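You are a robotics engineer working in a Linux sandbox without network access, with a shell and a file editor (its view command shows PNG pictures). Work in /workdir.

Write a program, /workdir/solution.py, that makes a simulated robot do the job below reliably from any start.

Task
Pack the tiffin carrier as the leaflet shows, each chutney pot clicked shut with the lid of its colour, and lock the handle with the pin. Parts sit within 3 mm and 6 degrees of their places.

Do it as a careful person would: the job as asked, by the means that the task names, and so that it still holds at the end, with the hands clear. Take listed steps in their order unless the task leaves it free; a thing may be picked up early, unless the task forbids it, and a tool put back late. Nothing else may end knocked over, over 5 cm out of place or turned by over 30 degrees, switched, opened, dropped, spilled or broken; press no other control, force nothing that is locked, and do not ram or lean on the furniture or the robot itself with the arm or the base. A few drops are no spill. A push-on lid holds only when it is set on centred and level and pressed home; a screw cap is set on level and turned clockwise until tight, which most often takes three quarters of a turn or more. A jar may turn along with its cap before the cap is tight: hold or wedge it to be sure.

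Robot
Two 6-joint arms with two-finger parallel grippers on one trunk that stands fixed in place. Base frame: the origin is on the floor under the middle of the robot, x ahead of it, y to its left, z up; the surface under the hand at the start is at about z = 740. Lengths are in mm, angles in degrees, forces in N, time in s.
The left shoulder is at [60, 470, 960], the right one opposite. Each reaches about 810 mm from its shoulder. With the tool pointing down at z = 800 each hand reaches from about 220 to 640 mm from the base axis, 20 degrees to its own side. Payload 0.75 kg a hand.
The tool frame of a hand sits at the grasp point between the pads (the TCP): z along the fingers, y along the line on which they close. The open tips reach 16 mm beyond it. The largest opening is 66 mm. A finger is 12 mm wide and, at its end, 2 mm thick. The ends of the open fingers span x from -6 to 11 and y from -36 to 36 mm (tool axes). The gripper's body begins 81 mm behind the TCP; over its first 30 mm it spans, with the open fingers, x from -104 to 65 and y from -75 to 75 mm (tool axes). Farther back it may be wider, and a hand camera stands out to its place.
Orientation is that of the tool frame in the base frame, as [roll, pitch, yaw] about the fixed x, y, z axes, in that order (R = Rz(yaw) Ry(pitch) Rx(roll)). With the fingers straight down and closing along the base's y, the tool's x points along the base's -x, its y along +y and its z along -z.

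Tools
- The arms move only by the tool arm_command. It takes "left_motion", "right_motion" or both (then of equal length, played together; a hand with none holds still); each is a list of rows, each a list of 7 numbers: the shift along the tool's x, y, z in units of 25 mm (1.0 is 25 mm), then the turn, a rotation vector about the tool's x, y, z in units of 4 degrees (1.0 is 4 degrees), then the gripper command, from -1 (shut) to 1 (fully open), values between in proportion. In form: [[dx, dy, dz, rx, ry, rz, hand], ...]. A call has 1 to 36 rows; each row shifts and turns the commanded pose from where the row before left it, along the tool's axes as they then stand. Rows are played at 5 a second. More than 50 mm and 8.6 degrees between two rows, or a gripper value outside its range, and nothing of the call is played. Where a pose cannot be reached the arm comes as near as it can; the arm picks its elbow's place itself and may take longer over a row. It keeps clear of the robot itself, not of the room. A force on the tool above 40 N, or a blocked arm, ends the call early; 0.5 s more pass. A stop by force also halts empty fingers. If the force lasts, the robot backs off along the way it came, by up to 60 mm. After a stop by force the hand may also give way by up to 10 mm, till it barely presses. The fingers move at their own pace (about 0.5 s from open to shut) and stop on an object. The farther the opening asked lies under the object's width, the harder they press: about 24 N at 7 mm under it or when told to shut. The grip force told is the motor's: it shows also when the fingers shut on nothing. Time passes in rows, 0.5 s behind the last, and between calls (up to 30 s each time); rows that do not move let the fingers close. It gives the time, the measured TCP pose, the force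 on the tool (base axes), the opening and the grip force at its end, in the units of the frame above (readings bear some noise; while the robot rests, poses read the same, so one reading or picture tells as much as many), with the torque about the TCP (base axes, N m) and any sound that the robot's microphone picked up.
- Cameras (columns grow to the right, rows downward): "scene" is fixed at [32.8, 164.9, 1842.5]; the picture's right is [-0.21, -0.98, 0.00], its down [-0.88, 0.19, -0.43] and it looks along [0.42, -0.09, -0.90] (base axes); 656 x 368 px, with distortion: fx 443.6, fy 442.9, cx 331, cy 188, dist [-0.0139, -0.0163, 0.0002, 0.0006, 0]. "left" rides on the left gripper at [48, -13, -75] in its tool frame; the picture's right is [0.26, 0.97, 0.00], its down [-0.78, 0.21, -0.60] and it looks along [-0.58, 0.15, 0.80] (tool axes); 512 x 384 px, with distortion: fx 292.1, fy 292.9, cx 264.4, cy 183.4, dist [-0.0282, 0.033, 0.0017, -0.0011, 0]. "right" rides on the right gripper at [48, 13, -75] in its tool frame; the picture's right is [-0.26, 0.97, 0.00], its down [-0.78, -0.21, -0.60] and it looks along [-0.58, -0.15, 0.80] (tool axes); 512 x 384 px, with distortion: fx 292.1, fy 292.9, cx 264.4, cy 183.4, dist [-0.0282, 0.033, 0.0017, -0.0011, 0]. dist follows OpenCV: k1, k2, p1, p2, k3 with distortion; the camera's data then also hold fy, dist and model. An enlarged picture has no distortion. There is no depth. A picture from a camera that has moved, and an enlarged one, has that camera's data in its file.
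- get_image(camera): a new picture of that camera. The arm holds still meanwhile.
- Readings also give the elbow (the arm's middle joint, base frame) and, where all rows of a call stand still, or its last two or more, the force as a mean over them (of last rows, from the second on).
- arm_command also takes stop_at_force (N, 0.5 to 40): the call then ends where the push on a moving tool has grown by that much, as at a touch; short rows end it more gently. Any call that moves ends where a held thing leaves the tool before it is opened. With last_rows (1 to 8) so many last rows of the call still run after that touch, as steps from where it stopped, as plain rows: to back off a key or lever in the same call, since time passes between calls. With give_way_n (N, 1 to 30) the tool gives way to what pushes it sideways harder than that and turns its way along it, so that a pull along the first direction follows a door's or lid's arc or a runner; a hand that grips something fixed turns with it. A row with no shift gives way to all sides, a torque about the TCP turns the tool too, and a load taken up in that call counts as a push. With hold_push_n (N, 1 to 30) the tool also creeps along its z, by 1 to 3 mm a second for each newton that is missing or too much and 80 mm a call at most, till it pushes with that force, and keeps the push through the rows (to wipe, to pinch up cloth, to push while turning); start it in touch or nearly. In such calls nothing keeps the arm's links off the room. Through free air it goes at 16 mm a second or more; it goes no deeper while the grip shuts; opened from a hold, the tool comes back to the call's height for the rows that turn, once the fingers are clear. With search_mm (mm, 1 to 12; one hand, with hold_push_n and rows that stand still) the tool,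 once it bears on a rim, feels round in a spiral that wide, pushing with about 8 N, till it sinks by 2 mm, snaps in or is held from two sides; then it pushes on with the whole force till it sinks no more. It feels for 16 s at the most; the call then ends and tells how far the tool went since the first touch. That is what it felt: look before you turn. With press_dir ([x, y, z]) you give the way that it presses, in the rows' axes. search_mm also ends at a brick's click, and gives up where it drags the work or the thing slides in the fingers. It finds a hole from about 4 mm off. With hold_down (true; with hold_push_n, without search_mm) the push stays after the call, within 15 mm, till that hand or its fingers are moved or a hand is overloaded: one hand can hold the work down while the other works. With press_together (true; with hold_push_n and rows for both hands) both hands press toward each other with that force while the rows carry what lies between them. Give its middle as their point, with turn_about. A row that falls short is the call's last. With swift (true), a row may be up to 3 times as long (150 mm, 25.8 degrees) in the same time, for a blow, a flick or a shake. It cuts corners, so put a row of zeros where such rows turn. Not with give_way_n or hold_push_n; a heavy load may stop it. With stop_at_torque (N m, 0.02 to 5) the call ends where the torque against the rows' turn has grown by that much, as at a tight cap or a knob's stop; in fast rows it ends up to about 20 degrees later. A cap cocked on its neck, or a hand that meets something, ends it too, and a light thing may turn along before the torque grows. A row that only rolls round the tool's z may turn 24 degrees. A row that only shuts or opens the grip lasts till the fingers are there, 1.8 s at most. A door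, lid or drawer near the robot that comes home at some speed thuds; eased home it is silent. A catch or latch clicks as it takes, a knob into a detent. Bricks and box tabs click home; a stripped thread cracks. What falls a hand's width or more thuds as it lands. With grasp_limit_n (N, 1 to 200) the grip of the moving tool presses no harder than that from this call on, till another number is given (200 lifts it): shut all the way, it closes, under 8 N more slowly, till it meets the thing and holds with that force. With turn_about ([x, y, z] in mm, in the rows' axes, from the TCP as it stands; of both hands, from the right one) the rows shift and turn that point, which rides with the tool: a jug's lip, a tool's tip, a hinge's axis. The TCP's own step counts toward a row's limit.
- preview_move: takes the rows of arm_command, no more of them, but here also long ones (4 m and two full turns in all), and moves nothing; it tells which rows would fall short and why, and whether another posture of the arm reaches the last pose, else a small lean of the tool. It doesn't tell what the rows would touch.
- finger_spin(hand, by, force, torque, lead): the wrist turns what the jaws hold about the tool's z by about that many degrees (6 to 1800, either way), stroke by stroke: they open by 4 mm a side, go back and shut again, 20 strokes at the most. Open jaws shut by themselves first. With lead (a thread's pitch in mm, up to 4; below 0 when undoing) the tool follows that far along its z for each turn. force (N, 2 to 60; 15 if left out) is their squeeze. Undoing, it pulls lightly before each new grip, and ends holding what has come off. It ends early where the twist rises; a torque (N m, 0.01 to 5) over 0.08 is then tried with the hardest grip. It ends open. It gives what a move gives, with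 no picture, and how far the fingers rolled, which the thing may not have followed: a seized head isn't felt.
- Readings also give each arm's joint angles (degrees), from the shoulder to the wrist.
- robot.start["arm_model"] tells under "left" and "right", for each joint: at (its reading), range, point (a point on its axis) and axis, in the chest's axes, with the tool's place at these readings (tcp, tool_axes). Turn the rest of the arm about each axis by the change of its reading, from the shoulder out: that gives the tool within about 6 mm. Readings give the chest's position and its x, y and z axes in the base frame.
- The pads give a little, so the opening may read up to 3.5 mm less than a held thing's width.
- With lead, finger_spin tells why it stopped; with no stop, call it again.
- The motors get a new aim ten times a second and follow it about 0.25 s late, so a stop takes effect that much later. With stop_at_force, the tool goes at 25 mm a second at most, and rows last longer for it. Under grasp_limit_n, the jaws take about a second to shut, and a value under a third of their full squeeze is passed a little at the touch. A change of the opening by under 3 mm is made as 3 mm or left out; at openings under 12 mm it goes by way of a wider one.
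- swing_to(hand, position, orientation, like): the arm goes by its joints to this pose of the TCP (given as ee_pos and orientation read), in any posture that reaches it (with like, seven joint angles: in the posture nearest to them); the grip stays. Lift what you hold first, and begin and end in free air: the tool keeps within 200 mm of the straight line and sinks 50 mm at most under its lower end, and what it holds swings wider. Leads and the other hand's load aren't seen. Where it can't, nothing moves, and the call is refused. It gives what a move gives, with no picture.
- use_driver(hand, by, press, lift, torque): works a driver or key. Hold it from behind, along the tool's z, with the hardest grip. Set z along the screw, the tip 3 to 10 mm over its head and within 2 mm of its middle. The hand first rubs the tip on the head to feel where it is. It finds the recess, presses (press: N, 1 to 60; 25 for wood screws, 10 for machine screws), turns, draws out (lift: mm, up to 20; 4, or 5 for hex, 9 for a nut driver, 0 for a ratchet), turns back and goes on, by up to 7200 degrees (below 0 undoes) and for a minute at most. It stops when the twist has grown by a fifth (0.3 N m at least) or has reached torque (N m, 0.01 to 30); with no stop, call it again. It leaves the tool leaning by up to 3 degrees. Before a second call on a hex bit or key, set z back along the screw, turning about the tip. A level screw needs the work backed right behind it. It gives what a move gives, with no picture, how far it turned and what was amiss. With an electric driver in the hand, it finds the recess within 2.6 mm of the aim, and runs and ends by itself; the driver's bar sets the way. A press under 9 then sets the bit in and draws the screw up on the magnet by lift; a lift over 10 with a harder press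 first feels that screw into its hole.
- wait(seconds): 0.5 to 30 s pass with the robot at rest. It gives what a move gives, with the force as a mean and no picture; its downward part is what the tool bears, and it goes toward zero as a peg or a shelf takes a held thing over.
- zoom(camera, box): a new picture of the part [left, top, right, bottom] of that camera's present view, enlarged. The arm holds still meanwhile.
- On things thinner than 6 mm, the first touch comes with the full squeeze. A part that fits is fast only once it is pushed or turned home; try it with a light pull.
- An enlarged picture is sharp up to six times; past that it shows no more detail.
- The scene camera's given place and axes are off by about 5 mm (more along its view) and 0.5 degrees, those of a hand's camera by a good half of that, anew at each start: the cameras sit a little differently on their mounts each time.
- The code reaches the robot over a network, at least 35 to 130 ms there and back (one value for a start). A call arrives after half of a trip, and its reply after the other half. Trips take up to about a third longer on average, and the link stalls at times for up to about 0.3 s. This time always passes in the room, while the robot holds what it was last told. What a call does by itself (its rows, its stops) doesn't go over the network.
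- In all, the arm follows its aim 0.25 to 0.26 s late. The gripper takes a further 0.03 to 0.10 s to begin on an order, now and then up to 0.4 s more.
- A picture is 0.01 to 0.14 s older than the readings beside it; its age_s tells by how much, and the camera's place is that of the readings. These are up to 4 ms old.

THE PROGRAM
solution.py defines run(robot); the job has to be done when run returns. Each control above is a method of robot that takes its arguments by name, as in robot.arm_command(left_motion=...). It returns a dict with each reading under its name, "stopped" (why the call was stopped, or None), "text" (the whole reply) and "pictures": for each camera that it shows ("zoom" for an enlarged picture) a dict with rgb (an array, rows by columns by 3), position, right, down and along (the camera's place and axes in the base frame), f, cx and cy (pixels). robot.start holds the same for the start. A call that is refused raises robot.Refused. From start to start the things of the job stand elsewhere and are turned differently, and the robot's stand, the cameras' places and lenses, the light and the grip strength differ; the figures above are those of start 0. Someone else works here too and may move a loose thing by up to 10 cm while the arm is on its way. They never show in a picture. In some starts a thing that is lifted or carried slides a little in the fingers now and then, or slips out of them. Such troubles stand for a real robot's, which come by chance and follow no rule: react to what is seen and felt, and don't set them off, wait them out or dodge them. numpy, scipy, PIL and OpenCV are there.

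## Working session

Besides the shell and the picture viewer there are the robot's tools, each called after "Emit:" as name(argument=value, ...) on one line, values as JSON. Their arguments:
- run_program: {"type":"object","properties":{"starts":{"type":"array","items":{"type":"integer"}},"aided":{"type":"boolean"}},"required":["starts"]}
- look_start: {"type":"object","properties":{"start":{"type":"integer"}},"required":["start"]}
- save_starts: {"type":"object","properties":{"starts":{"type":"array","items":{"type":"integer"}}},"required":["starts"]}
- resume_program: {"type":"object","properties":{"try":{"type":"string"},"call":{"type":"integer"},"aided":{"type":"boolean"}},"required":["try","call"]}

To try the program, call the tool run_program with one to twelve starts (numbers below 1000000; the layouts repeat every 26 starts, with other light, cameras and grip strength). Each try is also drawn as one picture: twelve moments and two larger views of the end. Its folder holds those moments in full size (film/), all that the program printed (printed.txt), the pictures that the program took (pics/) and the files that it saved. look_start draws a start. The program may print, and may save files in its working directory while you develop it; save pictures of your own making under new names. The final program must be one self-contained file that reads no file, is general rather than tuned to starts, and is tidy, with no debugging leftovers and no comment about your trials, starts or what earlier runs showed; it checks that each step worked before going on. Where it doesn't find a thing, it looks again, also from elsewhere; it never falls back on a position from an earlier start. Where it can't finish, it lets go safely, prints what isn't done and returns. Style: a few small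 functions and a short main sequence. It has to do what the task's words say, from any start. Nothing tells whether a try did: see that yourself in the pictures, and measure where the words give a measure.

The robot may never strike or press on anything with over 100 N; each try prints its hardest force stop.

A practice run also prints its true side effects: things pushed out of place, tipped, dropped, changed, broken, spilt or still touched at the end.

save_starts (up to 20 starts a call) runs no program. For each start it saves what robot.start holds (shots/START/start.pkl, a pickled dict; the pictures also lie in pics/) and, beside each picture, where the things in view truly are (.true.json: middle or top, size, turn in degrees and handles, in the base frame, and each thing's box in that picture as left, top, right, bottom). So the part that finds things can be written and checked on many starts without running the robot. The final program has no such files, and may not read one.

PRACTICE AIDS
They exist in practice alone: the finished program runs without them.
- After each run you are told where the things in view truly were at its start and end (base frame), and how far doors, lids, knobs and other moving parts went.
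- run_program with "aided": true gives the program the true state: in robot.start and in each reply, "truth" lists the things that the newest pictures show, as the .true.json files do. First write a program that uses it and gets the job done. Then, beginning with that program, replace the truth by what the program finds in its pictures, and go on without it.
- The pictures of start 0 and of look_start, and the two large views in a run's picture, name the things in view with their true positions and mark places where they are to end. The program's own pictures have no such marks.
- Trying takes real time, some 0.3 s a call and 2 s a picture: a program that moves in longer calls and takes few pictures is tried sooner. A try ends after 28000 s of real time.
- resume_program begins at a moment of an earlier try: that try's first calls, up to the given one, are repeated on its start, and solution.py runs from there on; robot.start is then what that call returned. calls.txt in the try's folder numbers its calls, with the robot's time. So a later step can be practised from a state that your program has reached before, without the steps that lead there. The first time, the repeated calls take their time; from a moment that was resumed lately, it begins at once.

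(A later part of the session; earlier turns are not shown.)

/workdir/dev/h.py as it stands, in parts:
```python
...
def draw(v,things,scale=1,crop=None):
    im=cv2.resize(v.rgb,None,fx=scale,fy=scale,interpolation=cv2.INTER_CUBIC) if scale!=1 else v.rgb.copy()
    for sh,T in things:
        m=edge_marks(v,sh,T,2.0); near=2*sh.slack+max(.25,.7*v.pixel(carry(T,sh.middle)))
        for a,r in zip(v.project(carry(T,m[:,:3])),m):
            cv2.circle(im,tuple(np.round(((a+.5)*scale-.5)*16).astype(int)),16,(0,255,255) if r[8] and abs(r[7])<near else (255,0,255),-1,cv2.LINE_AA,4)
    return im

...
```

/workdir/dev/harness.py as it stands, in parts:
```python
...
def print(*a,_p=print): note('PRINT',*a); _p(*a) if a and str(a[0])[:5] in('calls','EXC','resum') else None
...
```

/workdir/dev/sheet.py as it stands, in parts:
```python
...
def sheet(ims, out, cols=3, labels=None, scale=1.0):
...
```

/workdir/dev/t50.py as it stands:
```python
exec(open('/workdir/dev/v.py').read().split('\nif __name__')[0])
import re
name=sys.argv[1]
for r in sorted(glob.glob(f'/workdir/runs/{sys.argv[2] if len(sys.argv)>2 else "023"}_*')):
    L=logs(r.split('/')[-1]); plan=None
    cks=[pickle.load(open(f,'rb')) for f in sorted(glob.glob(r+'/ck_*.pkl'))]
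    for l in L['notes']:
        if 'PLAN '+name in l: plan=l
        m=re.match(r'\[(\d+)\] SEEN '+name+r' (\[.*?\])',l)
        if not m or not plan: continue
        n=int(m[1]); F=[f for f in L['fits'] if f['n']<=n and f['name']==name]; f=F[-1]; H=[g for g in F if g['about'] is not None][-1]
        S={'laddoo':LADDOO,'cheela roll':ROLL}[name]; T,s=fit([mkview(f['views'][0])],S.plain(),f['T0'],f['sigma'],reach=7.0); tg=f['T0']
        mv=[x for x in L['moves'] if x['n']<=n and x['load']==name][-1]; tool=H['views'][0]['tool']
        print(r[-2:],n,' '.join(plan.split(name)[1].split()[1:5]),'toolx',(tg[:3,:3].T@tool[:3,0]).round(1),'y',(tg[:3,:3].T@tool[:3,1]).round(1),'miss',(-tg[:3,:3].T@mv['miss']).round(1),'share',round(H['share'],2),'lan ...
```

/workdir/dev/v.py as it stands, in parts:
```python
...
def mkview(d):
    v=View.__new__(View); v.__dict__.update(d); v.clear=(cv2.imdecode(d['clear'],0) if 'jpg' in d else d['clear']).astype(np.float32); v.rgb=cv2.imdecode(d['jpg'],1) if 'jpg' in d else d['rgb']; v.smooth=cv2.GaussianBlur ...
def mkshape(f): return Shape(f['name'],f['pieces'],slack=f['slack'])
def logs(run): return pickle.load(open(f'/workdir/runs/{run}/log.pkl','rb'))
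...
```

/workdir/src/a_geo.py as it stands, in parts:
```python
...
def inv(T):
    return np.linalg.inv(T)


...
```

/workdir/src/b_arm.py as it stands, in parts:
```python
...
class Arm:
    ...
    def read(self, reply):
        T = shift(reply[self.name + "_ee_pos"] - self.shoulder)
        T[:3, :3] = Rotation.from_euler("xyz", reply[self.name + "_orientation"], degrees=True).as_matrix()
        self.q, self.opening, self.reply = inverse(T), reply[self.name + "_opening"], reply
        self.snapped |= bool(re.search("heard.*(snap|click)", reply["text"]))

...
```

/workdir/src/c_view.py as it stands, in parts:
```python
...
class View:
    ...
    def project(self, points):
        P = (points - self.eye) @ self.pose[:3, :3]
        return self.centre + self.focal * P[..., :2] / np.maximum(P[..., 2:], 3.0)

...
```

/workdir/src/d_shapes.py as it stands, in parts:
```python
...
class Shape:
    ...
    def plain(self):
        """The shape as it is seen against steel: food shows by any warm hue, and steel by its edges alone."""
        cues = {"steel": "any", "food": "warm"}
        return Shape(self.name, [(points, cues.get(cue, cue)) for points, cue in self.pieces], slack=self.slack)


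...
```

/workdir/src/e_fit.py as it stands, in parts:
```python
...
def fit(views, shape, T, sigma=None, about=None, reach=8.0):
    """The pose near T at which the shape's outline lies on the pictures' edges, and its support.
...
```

```bash
cd /workdir; cat dev/mock.py; cat dev/t13.py; cat dev/v.py | head -30
```

```text
# smoke test: ideal arms, blind fits; argv: layout, chance of trouble
exec(open('/workdir/dev/h.py').read())
st,chance=int(sys.argv[1]),float(sys.argv[2]); rng=np.random.default_rng(int(sys.argv[3]) if len(sys.argv)>3 else 0)
class Fake:
    class Refused(Exception): pass
    def __init__(s):
        s.start=pickle.load(open('/workdir/shots/0/start.pkl','rb')); s.r={k:v for k,v in s.start.items() if k!='pictures'}; s.T={}; s.n=0; s.rows=0
    def put(s,h,T):
        a=W.arms[h=='right']; s.T[h]=T; q=inverse(T)
        assert np.isfinite(q).all()
        M=forward(q+sag(q)); s.r[h+'_ee_pos']=M[:3,3]+a.shoulder; s.r[h+'_orientation']=Rotation.from_matrix(M[:3,:3]).as_euler('xyz',degrees=True); s.r['stopped']=None; s.n+=1
        s.r['text']='heard: snap' if sys._getframe(3).f_code.co_name=='press' else ''
        return dict(s.r)
    def swing_to(s,hand,position,like,orientation):
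        T=shift(position-W.arms[hand=='right'].shoulder); T[:3,:3]=Rotation.from_euler('xyz',orientation,degrees=True).as_matrix(); return s.put(hand,T)
    def arm_command(s,left_motion=None,right_motion=None,**o):
        h='left' if left_motion else 'right'; T=s.T[h]; rows=left_motion or right_motion; assert len(rows)<=36; s.rows+=len(rows)+2.5
        for r in np.array(rows):
            if np.linalg.norm(r[:3])*25>50 or np.linalg.norm(r[3:6])*4>8.6: print('REFUSED',r); raise s.Refused('row')
            T=T@shift(r[:3]*25)@turn(r[3:6]*4)
        s.r[h+'_opening']=max((r[6]+1)*33,30); out=s.put(h,T)
        if W.arms[h=='right'].load and rng.random()<chance/3: out['stopped']='slip'
        return out
    def zoom(s,camera,box): s.n+=1; return dict(pictures=dict(zoom=dict(rgb=np.zeros((384,512,3),np.uint8),f=292.,cx=256,cy=192)))
R=Fake(); W0=layout(st); _World=World
def World(r):
    global W; W=_World(r); return W
def survey(w):
    restore(w,state(W0))
    for a in w.arms: a.resync(); a.travel(a.mirrored(PARK))
_fit=fit
def fit(views,shape,T,*a,**k):
    _fit(views[:1],shape,T,*a,**k) if rng.random()<0.1 else 0
    return T,(0.0 if rng.random()<chance else 1.0)
LAST={}; _fa=find_again
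def find_again(w,th): LAST[th]=th.pose if th.pose is not None else LAST[th]; _fa(w,th)
def identify(w,views):
    for t,p in LAST.items():
        if t.pose is None: t.pose=upright([*p[:2,3],TABLE+t.shape.rest],yaw_of(p)) if not inside(w,p) else t.home
t=time.time(); run(R); print(R.n,'calls',R.rows/5,'s',time.time()-t)
exec(open('/workdir/dev/h.py').read())
def desc(p):
    G=p.grip.pose; return f'{p.arm.name[0]}{p.risk:.2f} l{np.degrees(np.arcsin(-G[2,0])):.0f} t{np.degrees(np.arcsin(G[2,1])):.0f} d{p.grip.drop:.0f}'
if __name__=='__main__':
  for st in map(int,sys.argv[1:]):
    w=loadw(st); C=w.carrier.pose; out=[]; t=time.time()
    for shape,tg in leaflet(w):
        th=min((x for x in w.of(shape) if not x.packed),key=lambda x:np.linalg.norm(x.pose[:3,3]-w.packer.shoulder))
        target=tg.pose(); o=th.name[:3]+th.name[-3]+':'
        for k in range(4):
            try: p=plan_for(w,th,target)
            except Trouble as e: o+=' FAIL'; break
            o+=' '+desc(p); th.pose=p.target
            if p.target is target: break
            o+=f'>{p.target[0,3]:.0f},{p.target[1,3]:.0f}'
        th.pose=target; th.packed=True; out.append(o)
    print('start',st,C[:2,3].round(),f'{time.time()-t:.0f}s',' | '.join(out),flush=True)
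# usage: v.py run_dir cols scale fit#...   draws logged fits
exec(open('/workdir/dev/h.py').read())
def mkview(d):
    v=View.__new__(View); v.__dict__.update(d); v.clear=(cv2.imdecode(d['clear'],0) if 'jpg' in d else d['clear']).astype(np.float32); v.rgb=cv2.imdecode(d['jpg'],1) if 'jpg' in d else d['rgb']; v.smooth=cv2.GaussianBlur(v.rgb.astype(np.float32),(0,0),0.7); return v
def mkshape(f): return Shape(f['name'],f['pieces'],slack=f['slack'])
def logs(run): return pickle.load(open(f'/workdir/runs/{run}/log.pkl','rb'))
if __name__=='__main__':
    L=logs(sys.argv[1]); ims=[]; sc=float(sys.argv[3])
    for k in sys.argv[4:]:
        f=L['fits'][int(k)]; ims.append(draw(mkview(f['views'][-1]),[(mkshape(f),f['T'])],sc))
    sheet(ims,'/workdir/tmp/a.png',int(sys.argv[2]),labels=sys.argv[4:])
```

```bash
cd /workdir; cat > dev/t51.py <<'E'
exec(open('/workdir/dev/v.py').read().split('\nif __name__')[0])
name=sys.argv[1]; ims=[]; lb=[]; rows=[]
for r in sorted(glob.glob('/workdir/runs/023_*')):
    L=logs(r.split('/')[-1]); last=-1
    for i,f in enumerate(L['fits']):
        if f['name']!=name or f['about'] is None or f['n']==last: continue
        last=f['n']; v=mkview(f['views'][0]); S=mkshape(f)
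        T1,s1=fit([v],S,f['T0'],f['sigma'],f['about'],6.0); T2,s2=fit([v],S.plain(),f['T0'],f['sigma'],f['about'],6.0)
        d=lambda T:(inv(f['about'])@T)[:3,3]-(inv(f['about'])@f['T0'])[:3,3]
        rows.append((s1,s2))
        if s1<0.6:
            print(r[-2:],i,round(s1,2),d(T1).round(1),round(s2,2),d(T2).round(1))
            T,SS=(T2,S.plain()) if s2>s1 else (T1,S); u=v.project(T[None,:3,3])[0].astype(int); ims.append(draw(v,[(SS,T)],1)[max(0,u[1]-100):u[1]+100,max(0,u[0]-110):u[0]+110]); lb.append(f'{r[-2:]}:{i}')
print(len(rows),np.percentile(np.array(rows),[10,50,90],axis=0))
sheet(ims[:24],'/workdir/tmp/a.png',6,labels=lb)
E
python3 dev/t51.py laddoo
```

```text
t3 440 0.58 [-0.1  0.1  0.3] 0.84 [0.  0.3 0.1]
t6 704 0.6 [1.9 0.5 1.3] 0.68 [0.8 0.  0. ]
t6 810 0.09 [-1.3 -0.  -0.9] 0.17 [ 0.5  0.1 -0. ]
t6 841 0.07 [-1.1  0.1 -0.8] 0.18 [-0.1  0.  -0.1]
t6 872 0.2 [0.1 0.  0. ] 0.05 [-0. -0. -0.]
t6 903 0.09 [ 0.1 -0.   0.1] 0.02 [-0.  0.  0.]
t6 934 0.07 [ 0. -0.  0.] 0.02 [0.1 0.1 0.1]
151 [[0.67 0.48]
 [0.85 0.91]
 [0.98 1.  ]]
```

View /workdir/tmp/a.png

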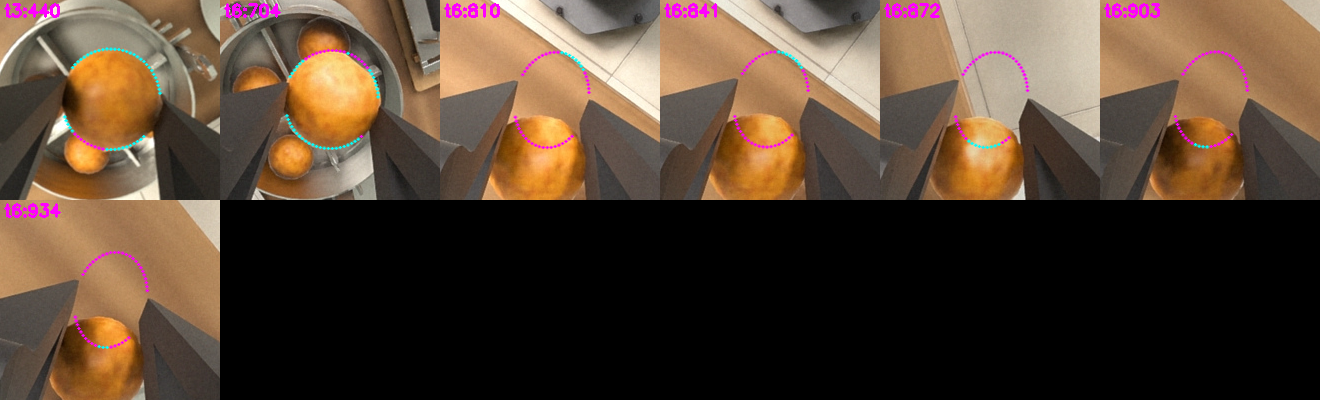

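```bash
cd /workdir; python3 dev/t50.py "cheela roll" 023; python3 dev/t50.py "cheela roll" 022; grep -h "SEEN cheela" runs/023_*/notes.txt | cut -c1-150 | head -30
```

```text
t0 161 0.83 l-8 t0 d14 toolx [ 1.  -0.   0.2] y [-0. -1.  0.] miss [-0.4  0.5 -0.6] share 1.0 landed [-0.2  0.4] 0.0
t0 220 1.02 l0 t30 d12 toolx [1.  0.1 0.1] y [ 0.  -0.9  0.5] miss [-0.3 -0.4 -0. ] share 0.88 landed [ 0.6 -1.4] -1.0
t0 275 0.58 l0 t18 d12 toolx [ 1. -0. -0.] y [-0.  -0.9  0.3] miss [ 0.3 -0.4 -0.3] share 0.65 landed [ 1.3 -1. ] 0.1
12 161 0.75 l-8 t0 d14 toolx [-1.   0.   0.2] y [ 0.  1. -0.] miss [0.8 0.  0.1] share 0.98 landed [ 0.9 -1.3] 0.4
12 220 1.07 l-16 t0 d14 toolx [-1.   0.   0.3] y [ 0.  1. -0.] miss [ 0.2 -0.1  1.2] share 1.0 landed [-0.  -0.6] -0.2
12 278 0.60 l0 t18 d12 toolx [ 1. -0. -0.] y [-0.  -1.   0.3] miss [-0.3 -0.   0.2] share 0.84 landed [ 0.5 -0.5] -0.2
t2 231 0.82 l-8 t0 d14 toolx [-1.   0.   0.1] y [ 0.  1. -0.] miss [-0.1  0.8  0.1] share 0.99 landed [-0.5 -1.6] -0.0
t2 291 0.92 l-8 t0 d14 toolx [-1.   0.   0.2] y [0. 1. 0.] miss [-0.7 -0.4  0.4] share 1.0 landed [-1.4 -0.8] -0.1
t2 349 0.65 l0 t18 d16 toolx [ 1. -0.  0.] y [-0.  -1.   0.3] miss [-0.2 -0.4  0. ] share 0.79 landed [-0.3 -1.4] -0.0
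t3 143 0.94 l7 t-30 d12 toolx [ 1.   0.1 -0.1] y [-0.  -0.9 -0.5] miss [ 0.5 -0.4 -0.7] share 0.98 landed [-0.1 -1.2] 0.2
t3 177 0.83 l6 t36 d14 toolx [ 1.  -0.  -0.1] y [ 0.  -0.8  0.6] miss [ 0.2  0.2 -0. ] share 1.0 landed [ 1.3 -3. ] 2.3
t3 258 1.72 l0 t36 d14 toolx [ 1.  -0.  -0.1] y [ 0.  -0.8  0.6] miss [ 0.2  0.2 -0. ] share 1.0 landed [ 0.2 -1. ] 1.3
t3 322 0.57 l0 t-18 d12 toolx [ 1. -0. -0.] y [-0.  -1.  -0.3] miss [ 0.8  0.9 -1.3] share 0.74 landed [ 0.8 -0.3] -0.8
t6 219 1.05 l0 t30 d12 toolx [-1.  -0.1  0. ] y [-0.   0.9  0.5] miss [ 0.5 -0.4 -1.8] share 1.0 landed [-2.6 -1.5] -0.3
t6 320 0.74 l-8 t0 d14 toolx [1.  0.  0.2] y [ 0. -1. -0.] miss [ 0.4  0.5 -0.6] share 1.0 landed [1.  1.3] -1.3
t6 350 0.71 l8 t18 d16 toolx [ 1.  -0.1 -0.1] y [-0.  -1.   0.3] miss [ 0.7  0.3 -1. ] share 0.42 landed [ 2.5 -0.3] -1.3
t7 155 0.74 l-8 t0 d14 toolx [-1.   0.   0.2] y [0. 1. 0.] miss [-0.4  0.6 -1.1] share 0.99 landed [-0.5  0.3] 0.2
t7 213 0.87 l0 t0 d14 toolx [-1. -0.  0.] y [-0.  1.  0.] miss [ 0.1  0.3 -1.5] share 0.97 landed [-0.9  1. ] 0.4
t7 272 0.58 l0 t18 d12 toolx [ 1. -0.  0.] y [-0.  -1.   0.3] miss [-0.5 -0.1  0.9] share 0.93 landed [ 0.6 -0.3] -0.3
t8 137 0.96 l0 t30 d12 toolx [-1.  -0.1  0.1] y [-0.   0.9  0.5] miss [ 0.1 -0.   0. ] share 1.0 landed [-1.7 -0.9] 1.5
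t8 171 1.01 l-6 t36 d17 toolx [1.  0.1 0.1] y [ 0.  -0.8  0.6] miss [-0.4 -0.4  1.6] share 1.0 landed [-0.2  0.6] -1.8
t8 229 0.60 l0 t-18 d12 toolx [ 1.  0. -0.] y [-0.  -1.  -0.3] miss [-0.4 -0.2  0.5] share 0.36 landed [ 0.1 -0.7] 0.2
t9 196 0.80 l-8 t0 d14 toolx [ 1.  -0.   0.1] y [-0. -1. -0.] miss [ 0.2  0.6 -1.4] share 0.83 landed [0.2 1.1] -0.4
t9 256 1.00 l-8 t0 d11 toolx [-1.  -0.   0.2] y [-0.  1.  0.] miss [-0.6 -0.2  0.8] share 1.0 landed [-0.6  0.7] 0.3
t9 315 0.56 l0 t18 d12 toolx [1. 0. 0.] y [ 0.  -1.   0.3] miss [-0.5 -0.2 -1.2] share 0.69 landed [-1.1 -1.2] -0.2
[161] SEEN cheela roll [-0.2  0.4 -0.5] [-0.  -0.4  0. ] 1.00 misfit 0.18 [([0.0, 33.0, 23.0], 0.0, 0)]
[220] SEEN cheela roll [ 0.7  0.  -0.8] [0.  0.4 1.9] 0.75 misfit 0.43 [([2.0, -30.0, 23.0], 1.0, 36)]
[275] SEEN cheela roll [ 1.3 -1.   0.4] [-0.  -0.7  0.1] 0.98 misfit 0.63 [([2.0, 1.0, 23.0], 1.0, 0)]
[161] SEEN cheela roll [ 0.9  0.1 -1.5] [0.1 0.6 0.2] 1.00 misfit 0.42 [([2.0, 32.0, 23.0], 0.0, 0)]
[220] SEEN cheela roll [-0.1 -0.6 -1.2] [ 0.   0.5 -0.3] 0.98 misfit 0.33 [([1.0, -32.0, 23.0], -1.0, 0)]
[278] SEEN cheela roll [ 0.5 -0.1 -1.3] [ 0.   0.2 -0.4] 1.00 misfit 0.38 [([1.0, 1.0, 23.0], -1.0, 0)]
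[231] SEEN cheela roll [-0.5 -1.5 -0.2] [ 0.1  0.4 -0.3] 0.90 misfit 0.60 [([-1.0, 31.0, 23.0], 0.0, 0)]
[291] SEEN cheela roll [-1.4 -0.8 -0.5] [ 0.  -0.1 -0.2] 1.00 misfit 0.62 [([-3.0, -34.0, 23.0], -1.0, 0)]
[349] SEEN cheela roll [-0.5 -1.4 -1.7] [ 0.3 -0.1 -0. ] 1.00 misfit 0.57 [([-1.0, -2.0, 23.0], 0.0, 0)]
[143] SEEN cheela roll [-0.1 -0.8  0.4] [ 0.2 -0.3  0.5] 1.00 misfit 0.32 [([0.0, 31.0, 23.0], 0.0, 0)]
[177] SEEN cheela roll [ 1.3 -2.9  0.4] [-0.   0.2  2.4] 1.00 misfit 1.23 [([2.0, -35.0, 23.0], 2.0, 34)]
[258] SEEN cheela roll [ 0.2 -1.  -0.7] [-0.  -0.   1.2] 0.98 misfit 0.38 [([-0.0, -34.0, 23.0], 1.0, 0)]
[322] SEEN cheela roll [ 0.8 -0.2  0.9] [-0.1 -0.5 -0.7] 0.98 misfit 0.33 [([1.0, 1.0, 23.0], 0.0, 0)]
[219] SEEN cheela roll [-2.6 -1.5  0.2] [-0.1  0.7 -0.3] 1.00 misfit 1.15 [([-2.0, 31.0, 23.0], 0.0, 0)]
[240] SEEN cheela roll [-2.6 -1.5  0.1] [-0.   0.2 -0.5] 1.00 misfit 1.14 [([-2.0, 31.0, 23.0], 0.0, 0)]
[320] SEEN cheela roll [ 0.8  0.3 -1.1] [-0.1  0.1  1.2] 1.00 misfit 0.35 [([2.0, -31.0, 23.0], 2.0, 0)]
[350] SEEN cheela roll [ 2.2  0.8 -0.6] [-0.   0.7 -1.1] 1.00 misfit 0.91 [([3.0, -0.0, 23.0], 0.0, 36)]
[155] SEEN cheela roll [-0.5  0.3 -0.7] [-0.   0.4  0.2] 1.00 misfit 0.20 [([-1.0, 32.0, 23.0], 0.0, 0)]
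[213] SEEN cheela roll [-0.9  1.  -0.8] [-0.  -0.2  0.4] 1.00 misfit 0.51 [([-2.0, -32.0, 23.0], 0.0, 0)]
[272] SEEN cheela roll [ 0.4 -0.2  0.1] [-0.1 -0.3 -0.2] 1.00 misfit 0.17 [([-1.0, -1.0, 23.0], -1.0, 0)]
[137] SEEN cheela roll [-1.7 -0.9 -0.7] [-0.   0.7  1.4] 1.00 misfit 0.75 [([-3.0, 31.0, 23.0], 2.0, 0)]
[171] SEEN cheela roll [-0.1  0.  -0.9] [-0.  -0.1  0.4] 1.00 misfit 0.26 [([-1.0, -32.0, 23.0], 1.0, 0)]
[229] SEEN cheela roll [-0.   0.7 -0.6] [-0.  -0.4 -2.5] 1.00 misfit 0.55 [([-1.0, -1.0, 23.0], 0.0, 144)]
[196] SEEN cheela roll [ 0.2  1.2 -1.5] [ 0.1  0.1 -0.4] 1.00 misfit 0.46 [([2.0, 33.0, 23.0], 0.0, 0)]
[256] SEEN cheela roll [-0.7  0.7 -1. ] [-0.   0.4  0.2] 1.00 misfit 0.38 [([0.0, -32.0, 23.0], 0.0, 0)]
[315] SEEN cheela roll [-1.1 -1.1 -1. ] [ 0.2  0.1 -0.2] 1.00 misfit 0.62 [([0.0, -1.0, 23.0], 0.0, 0)]
```

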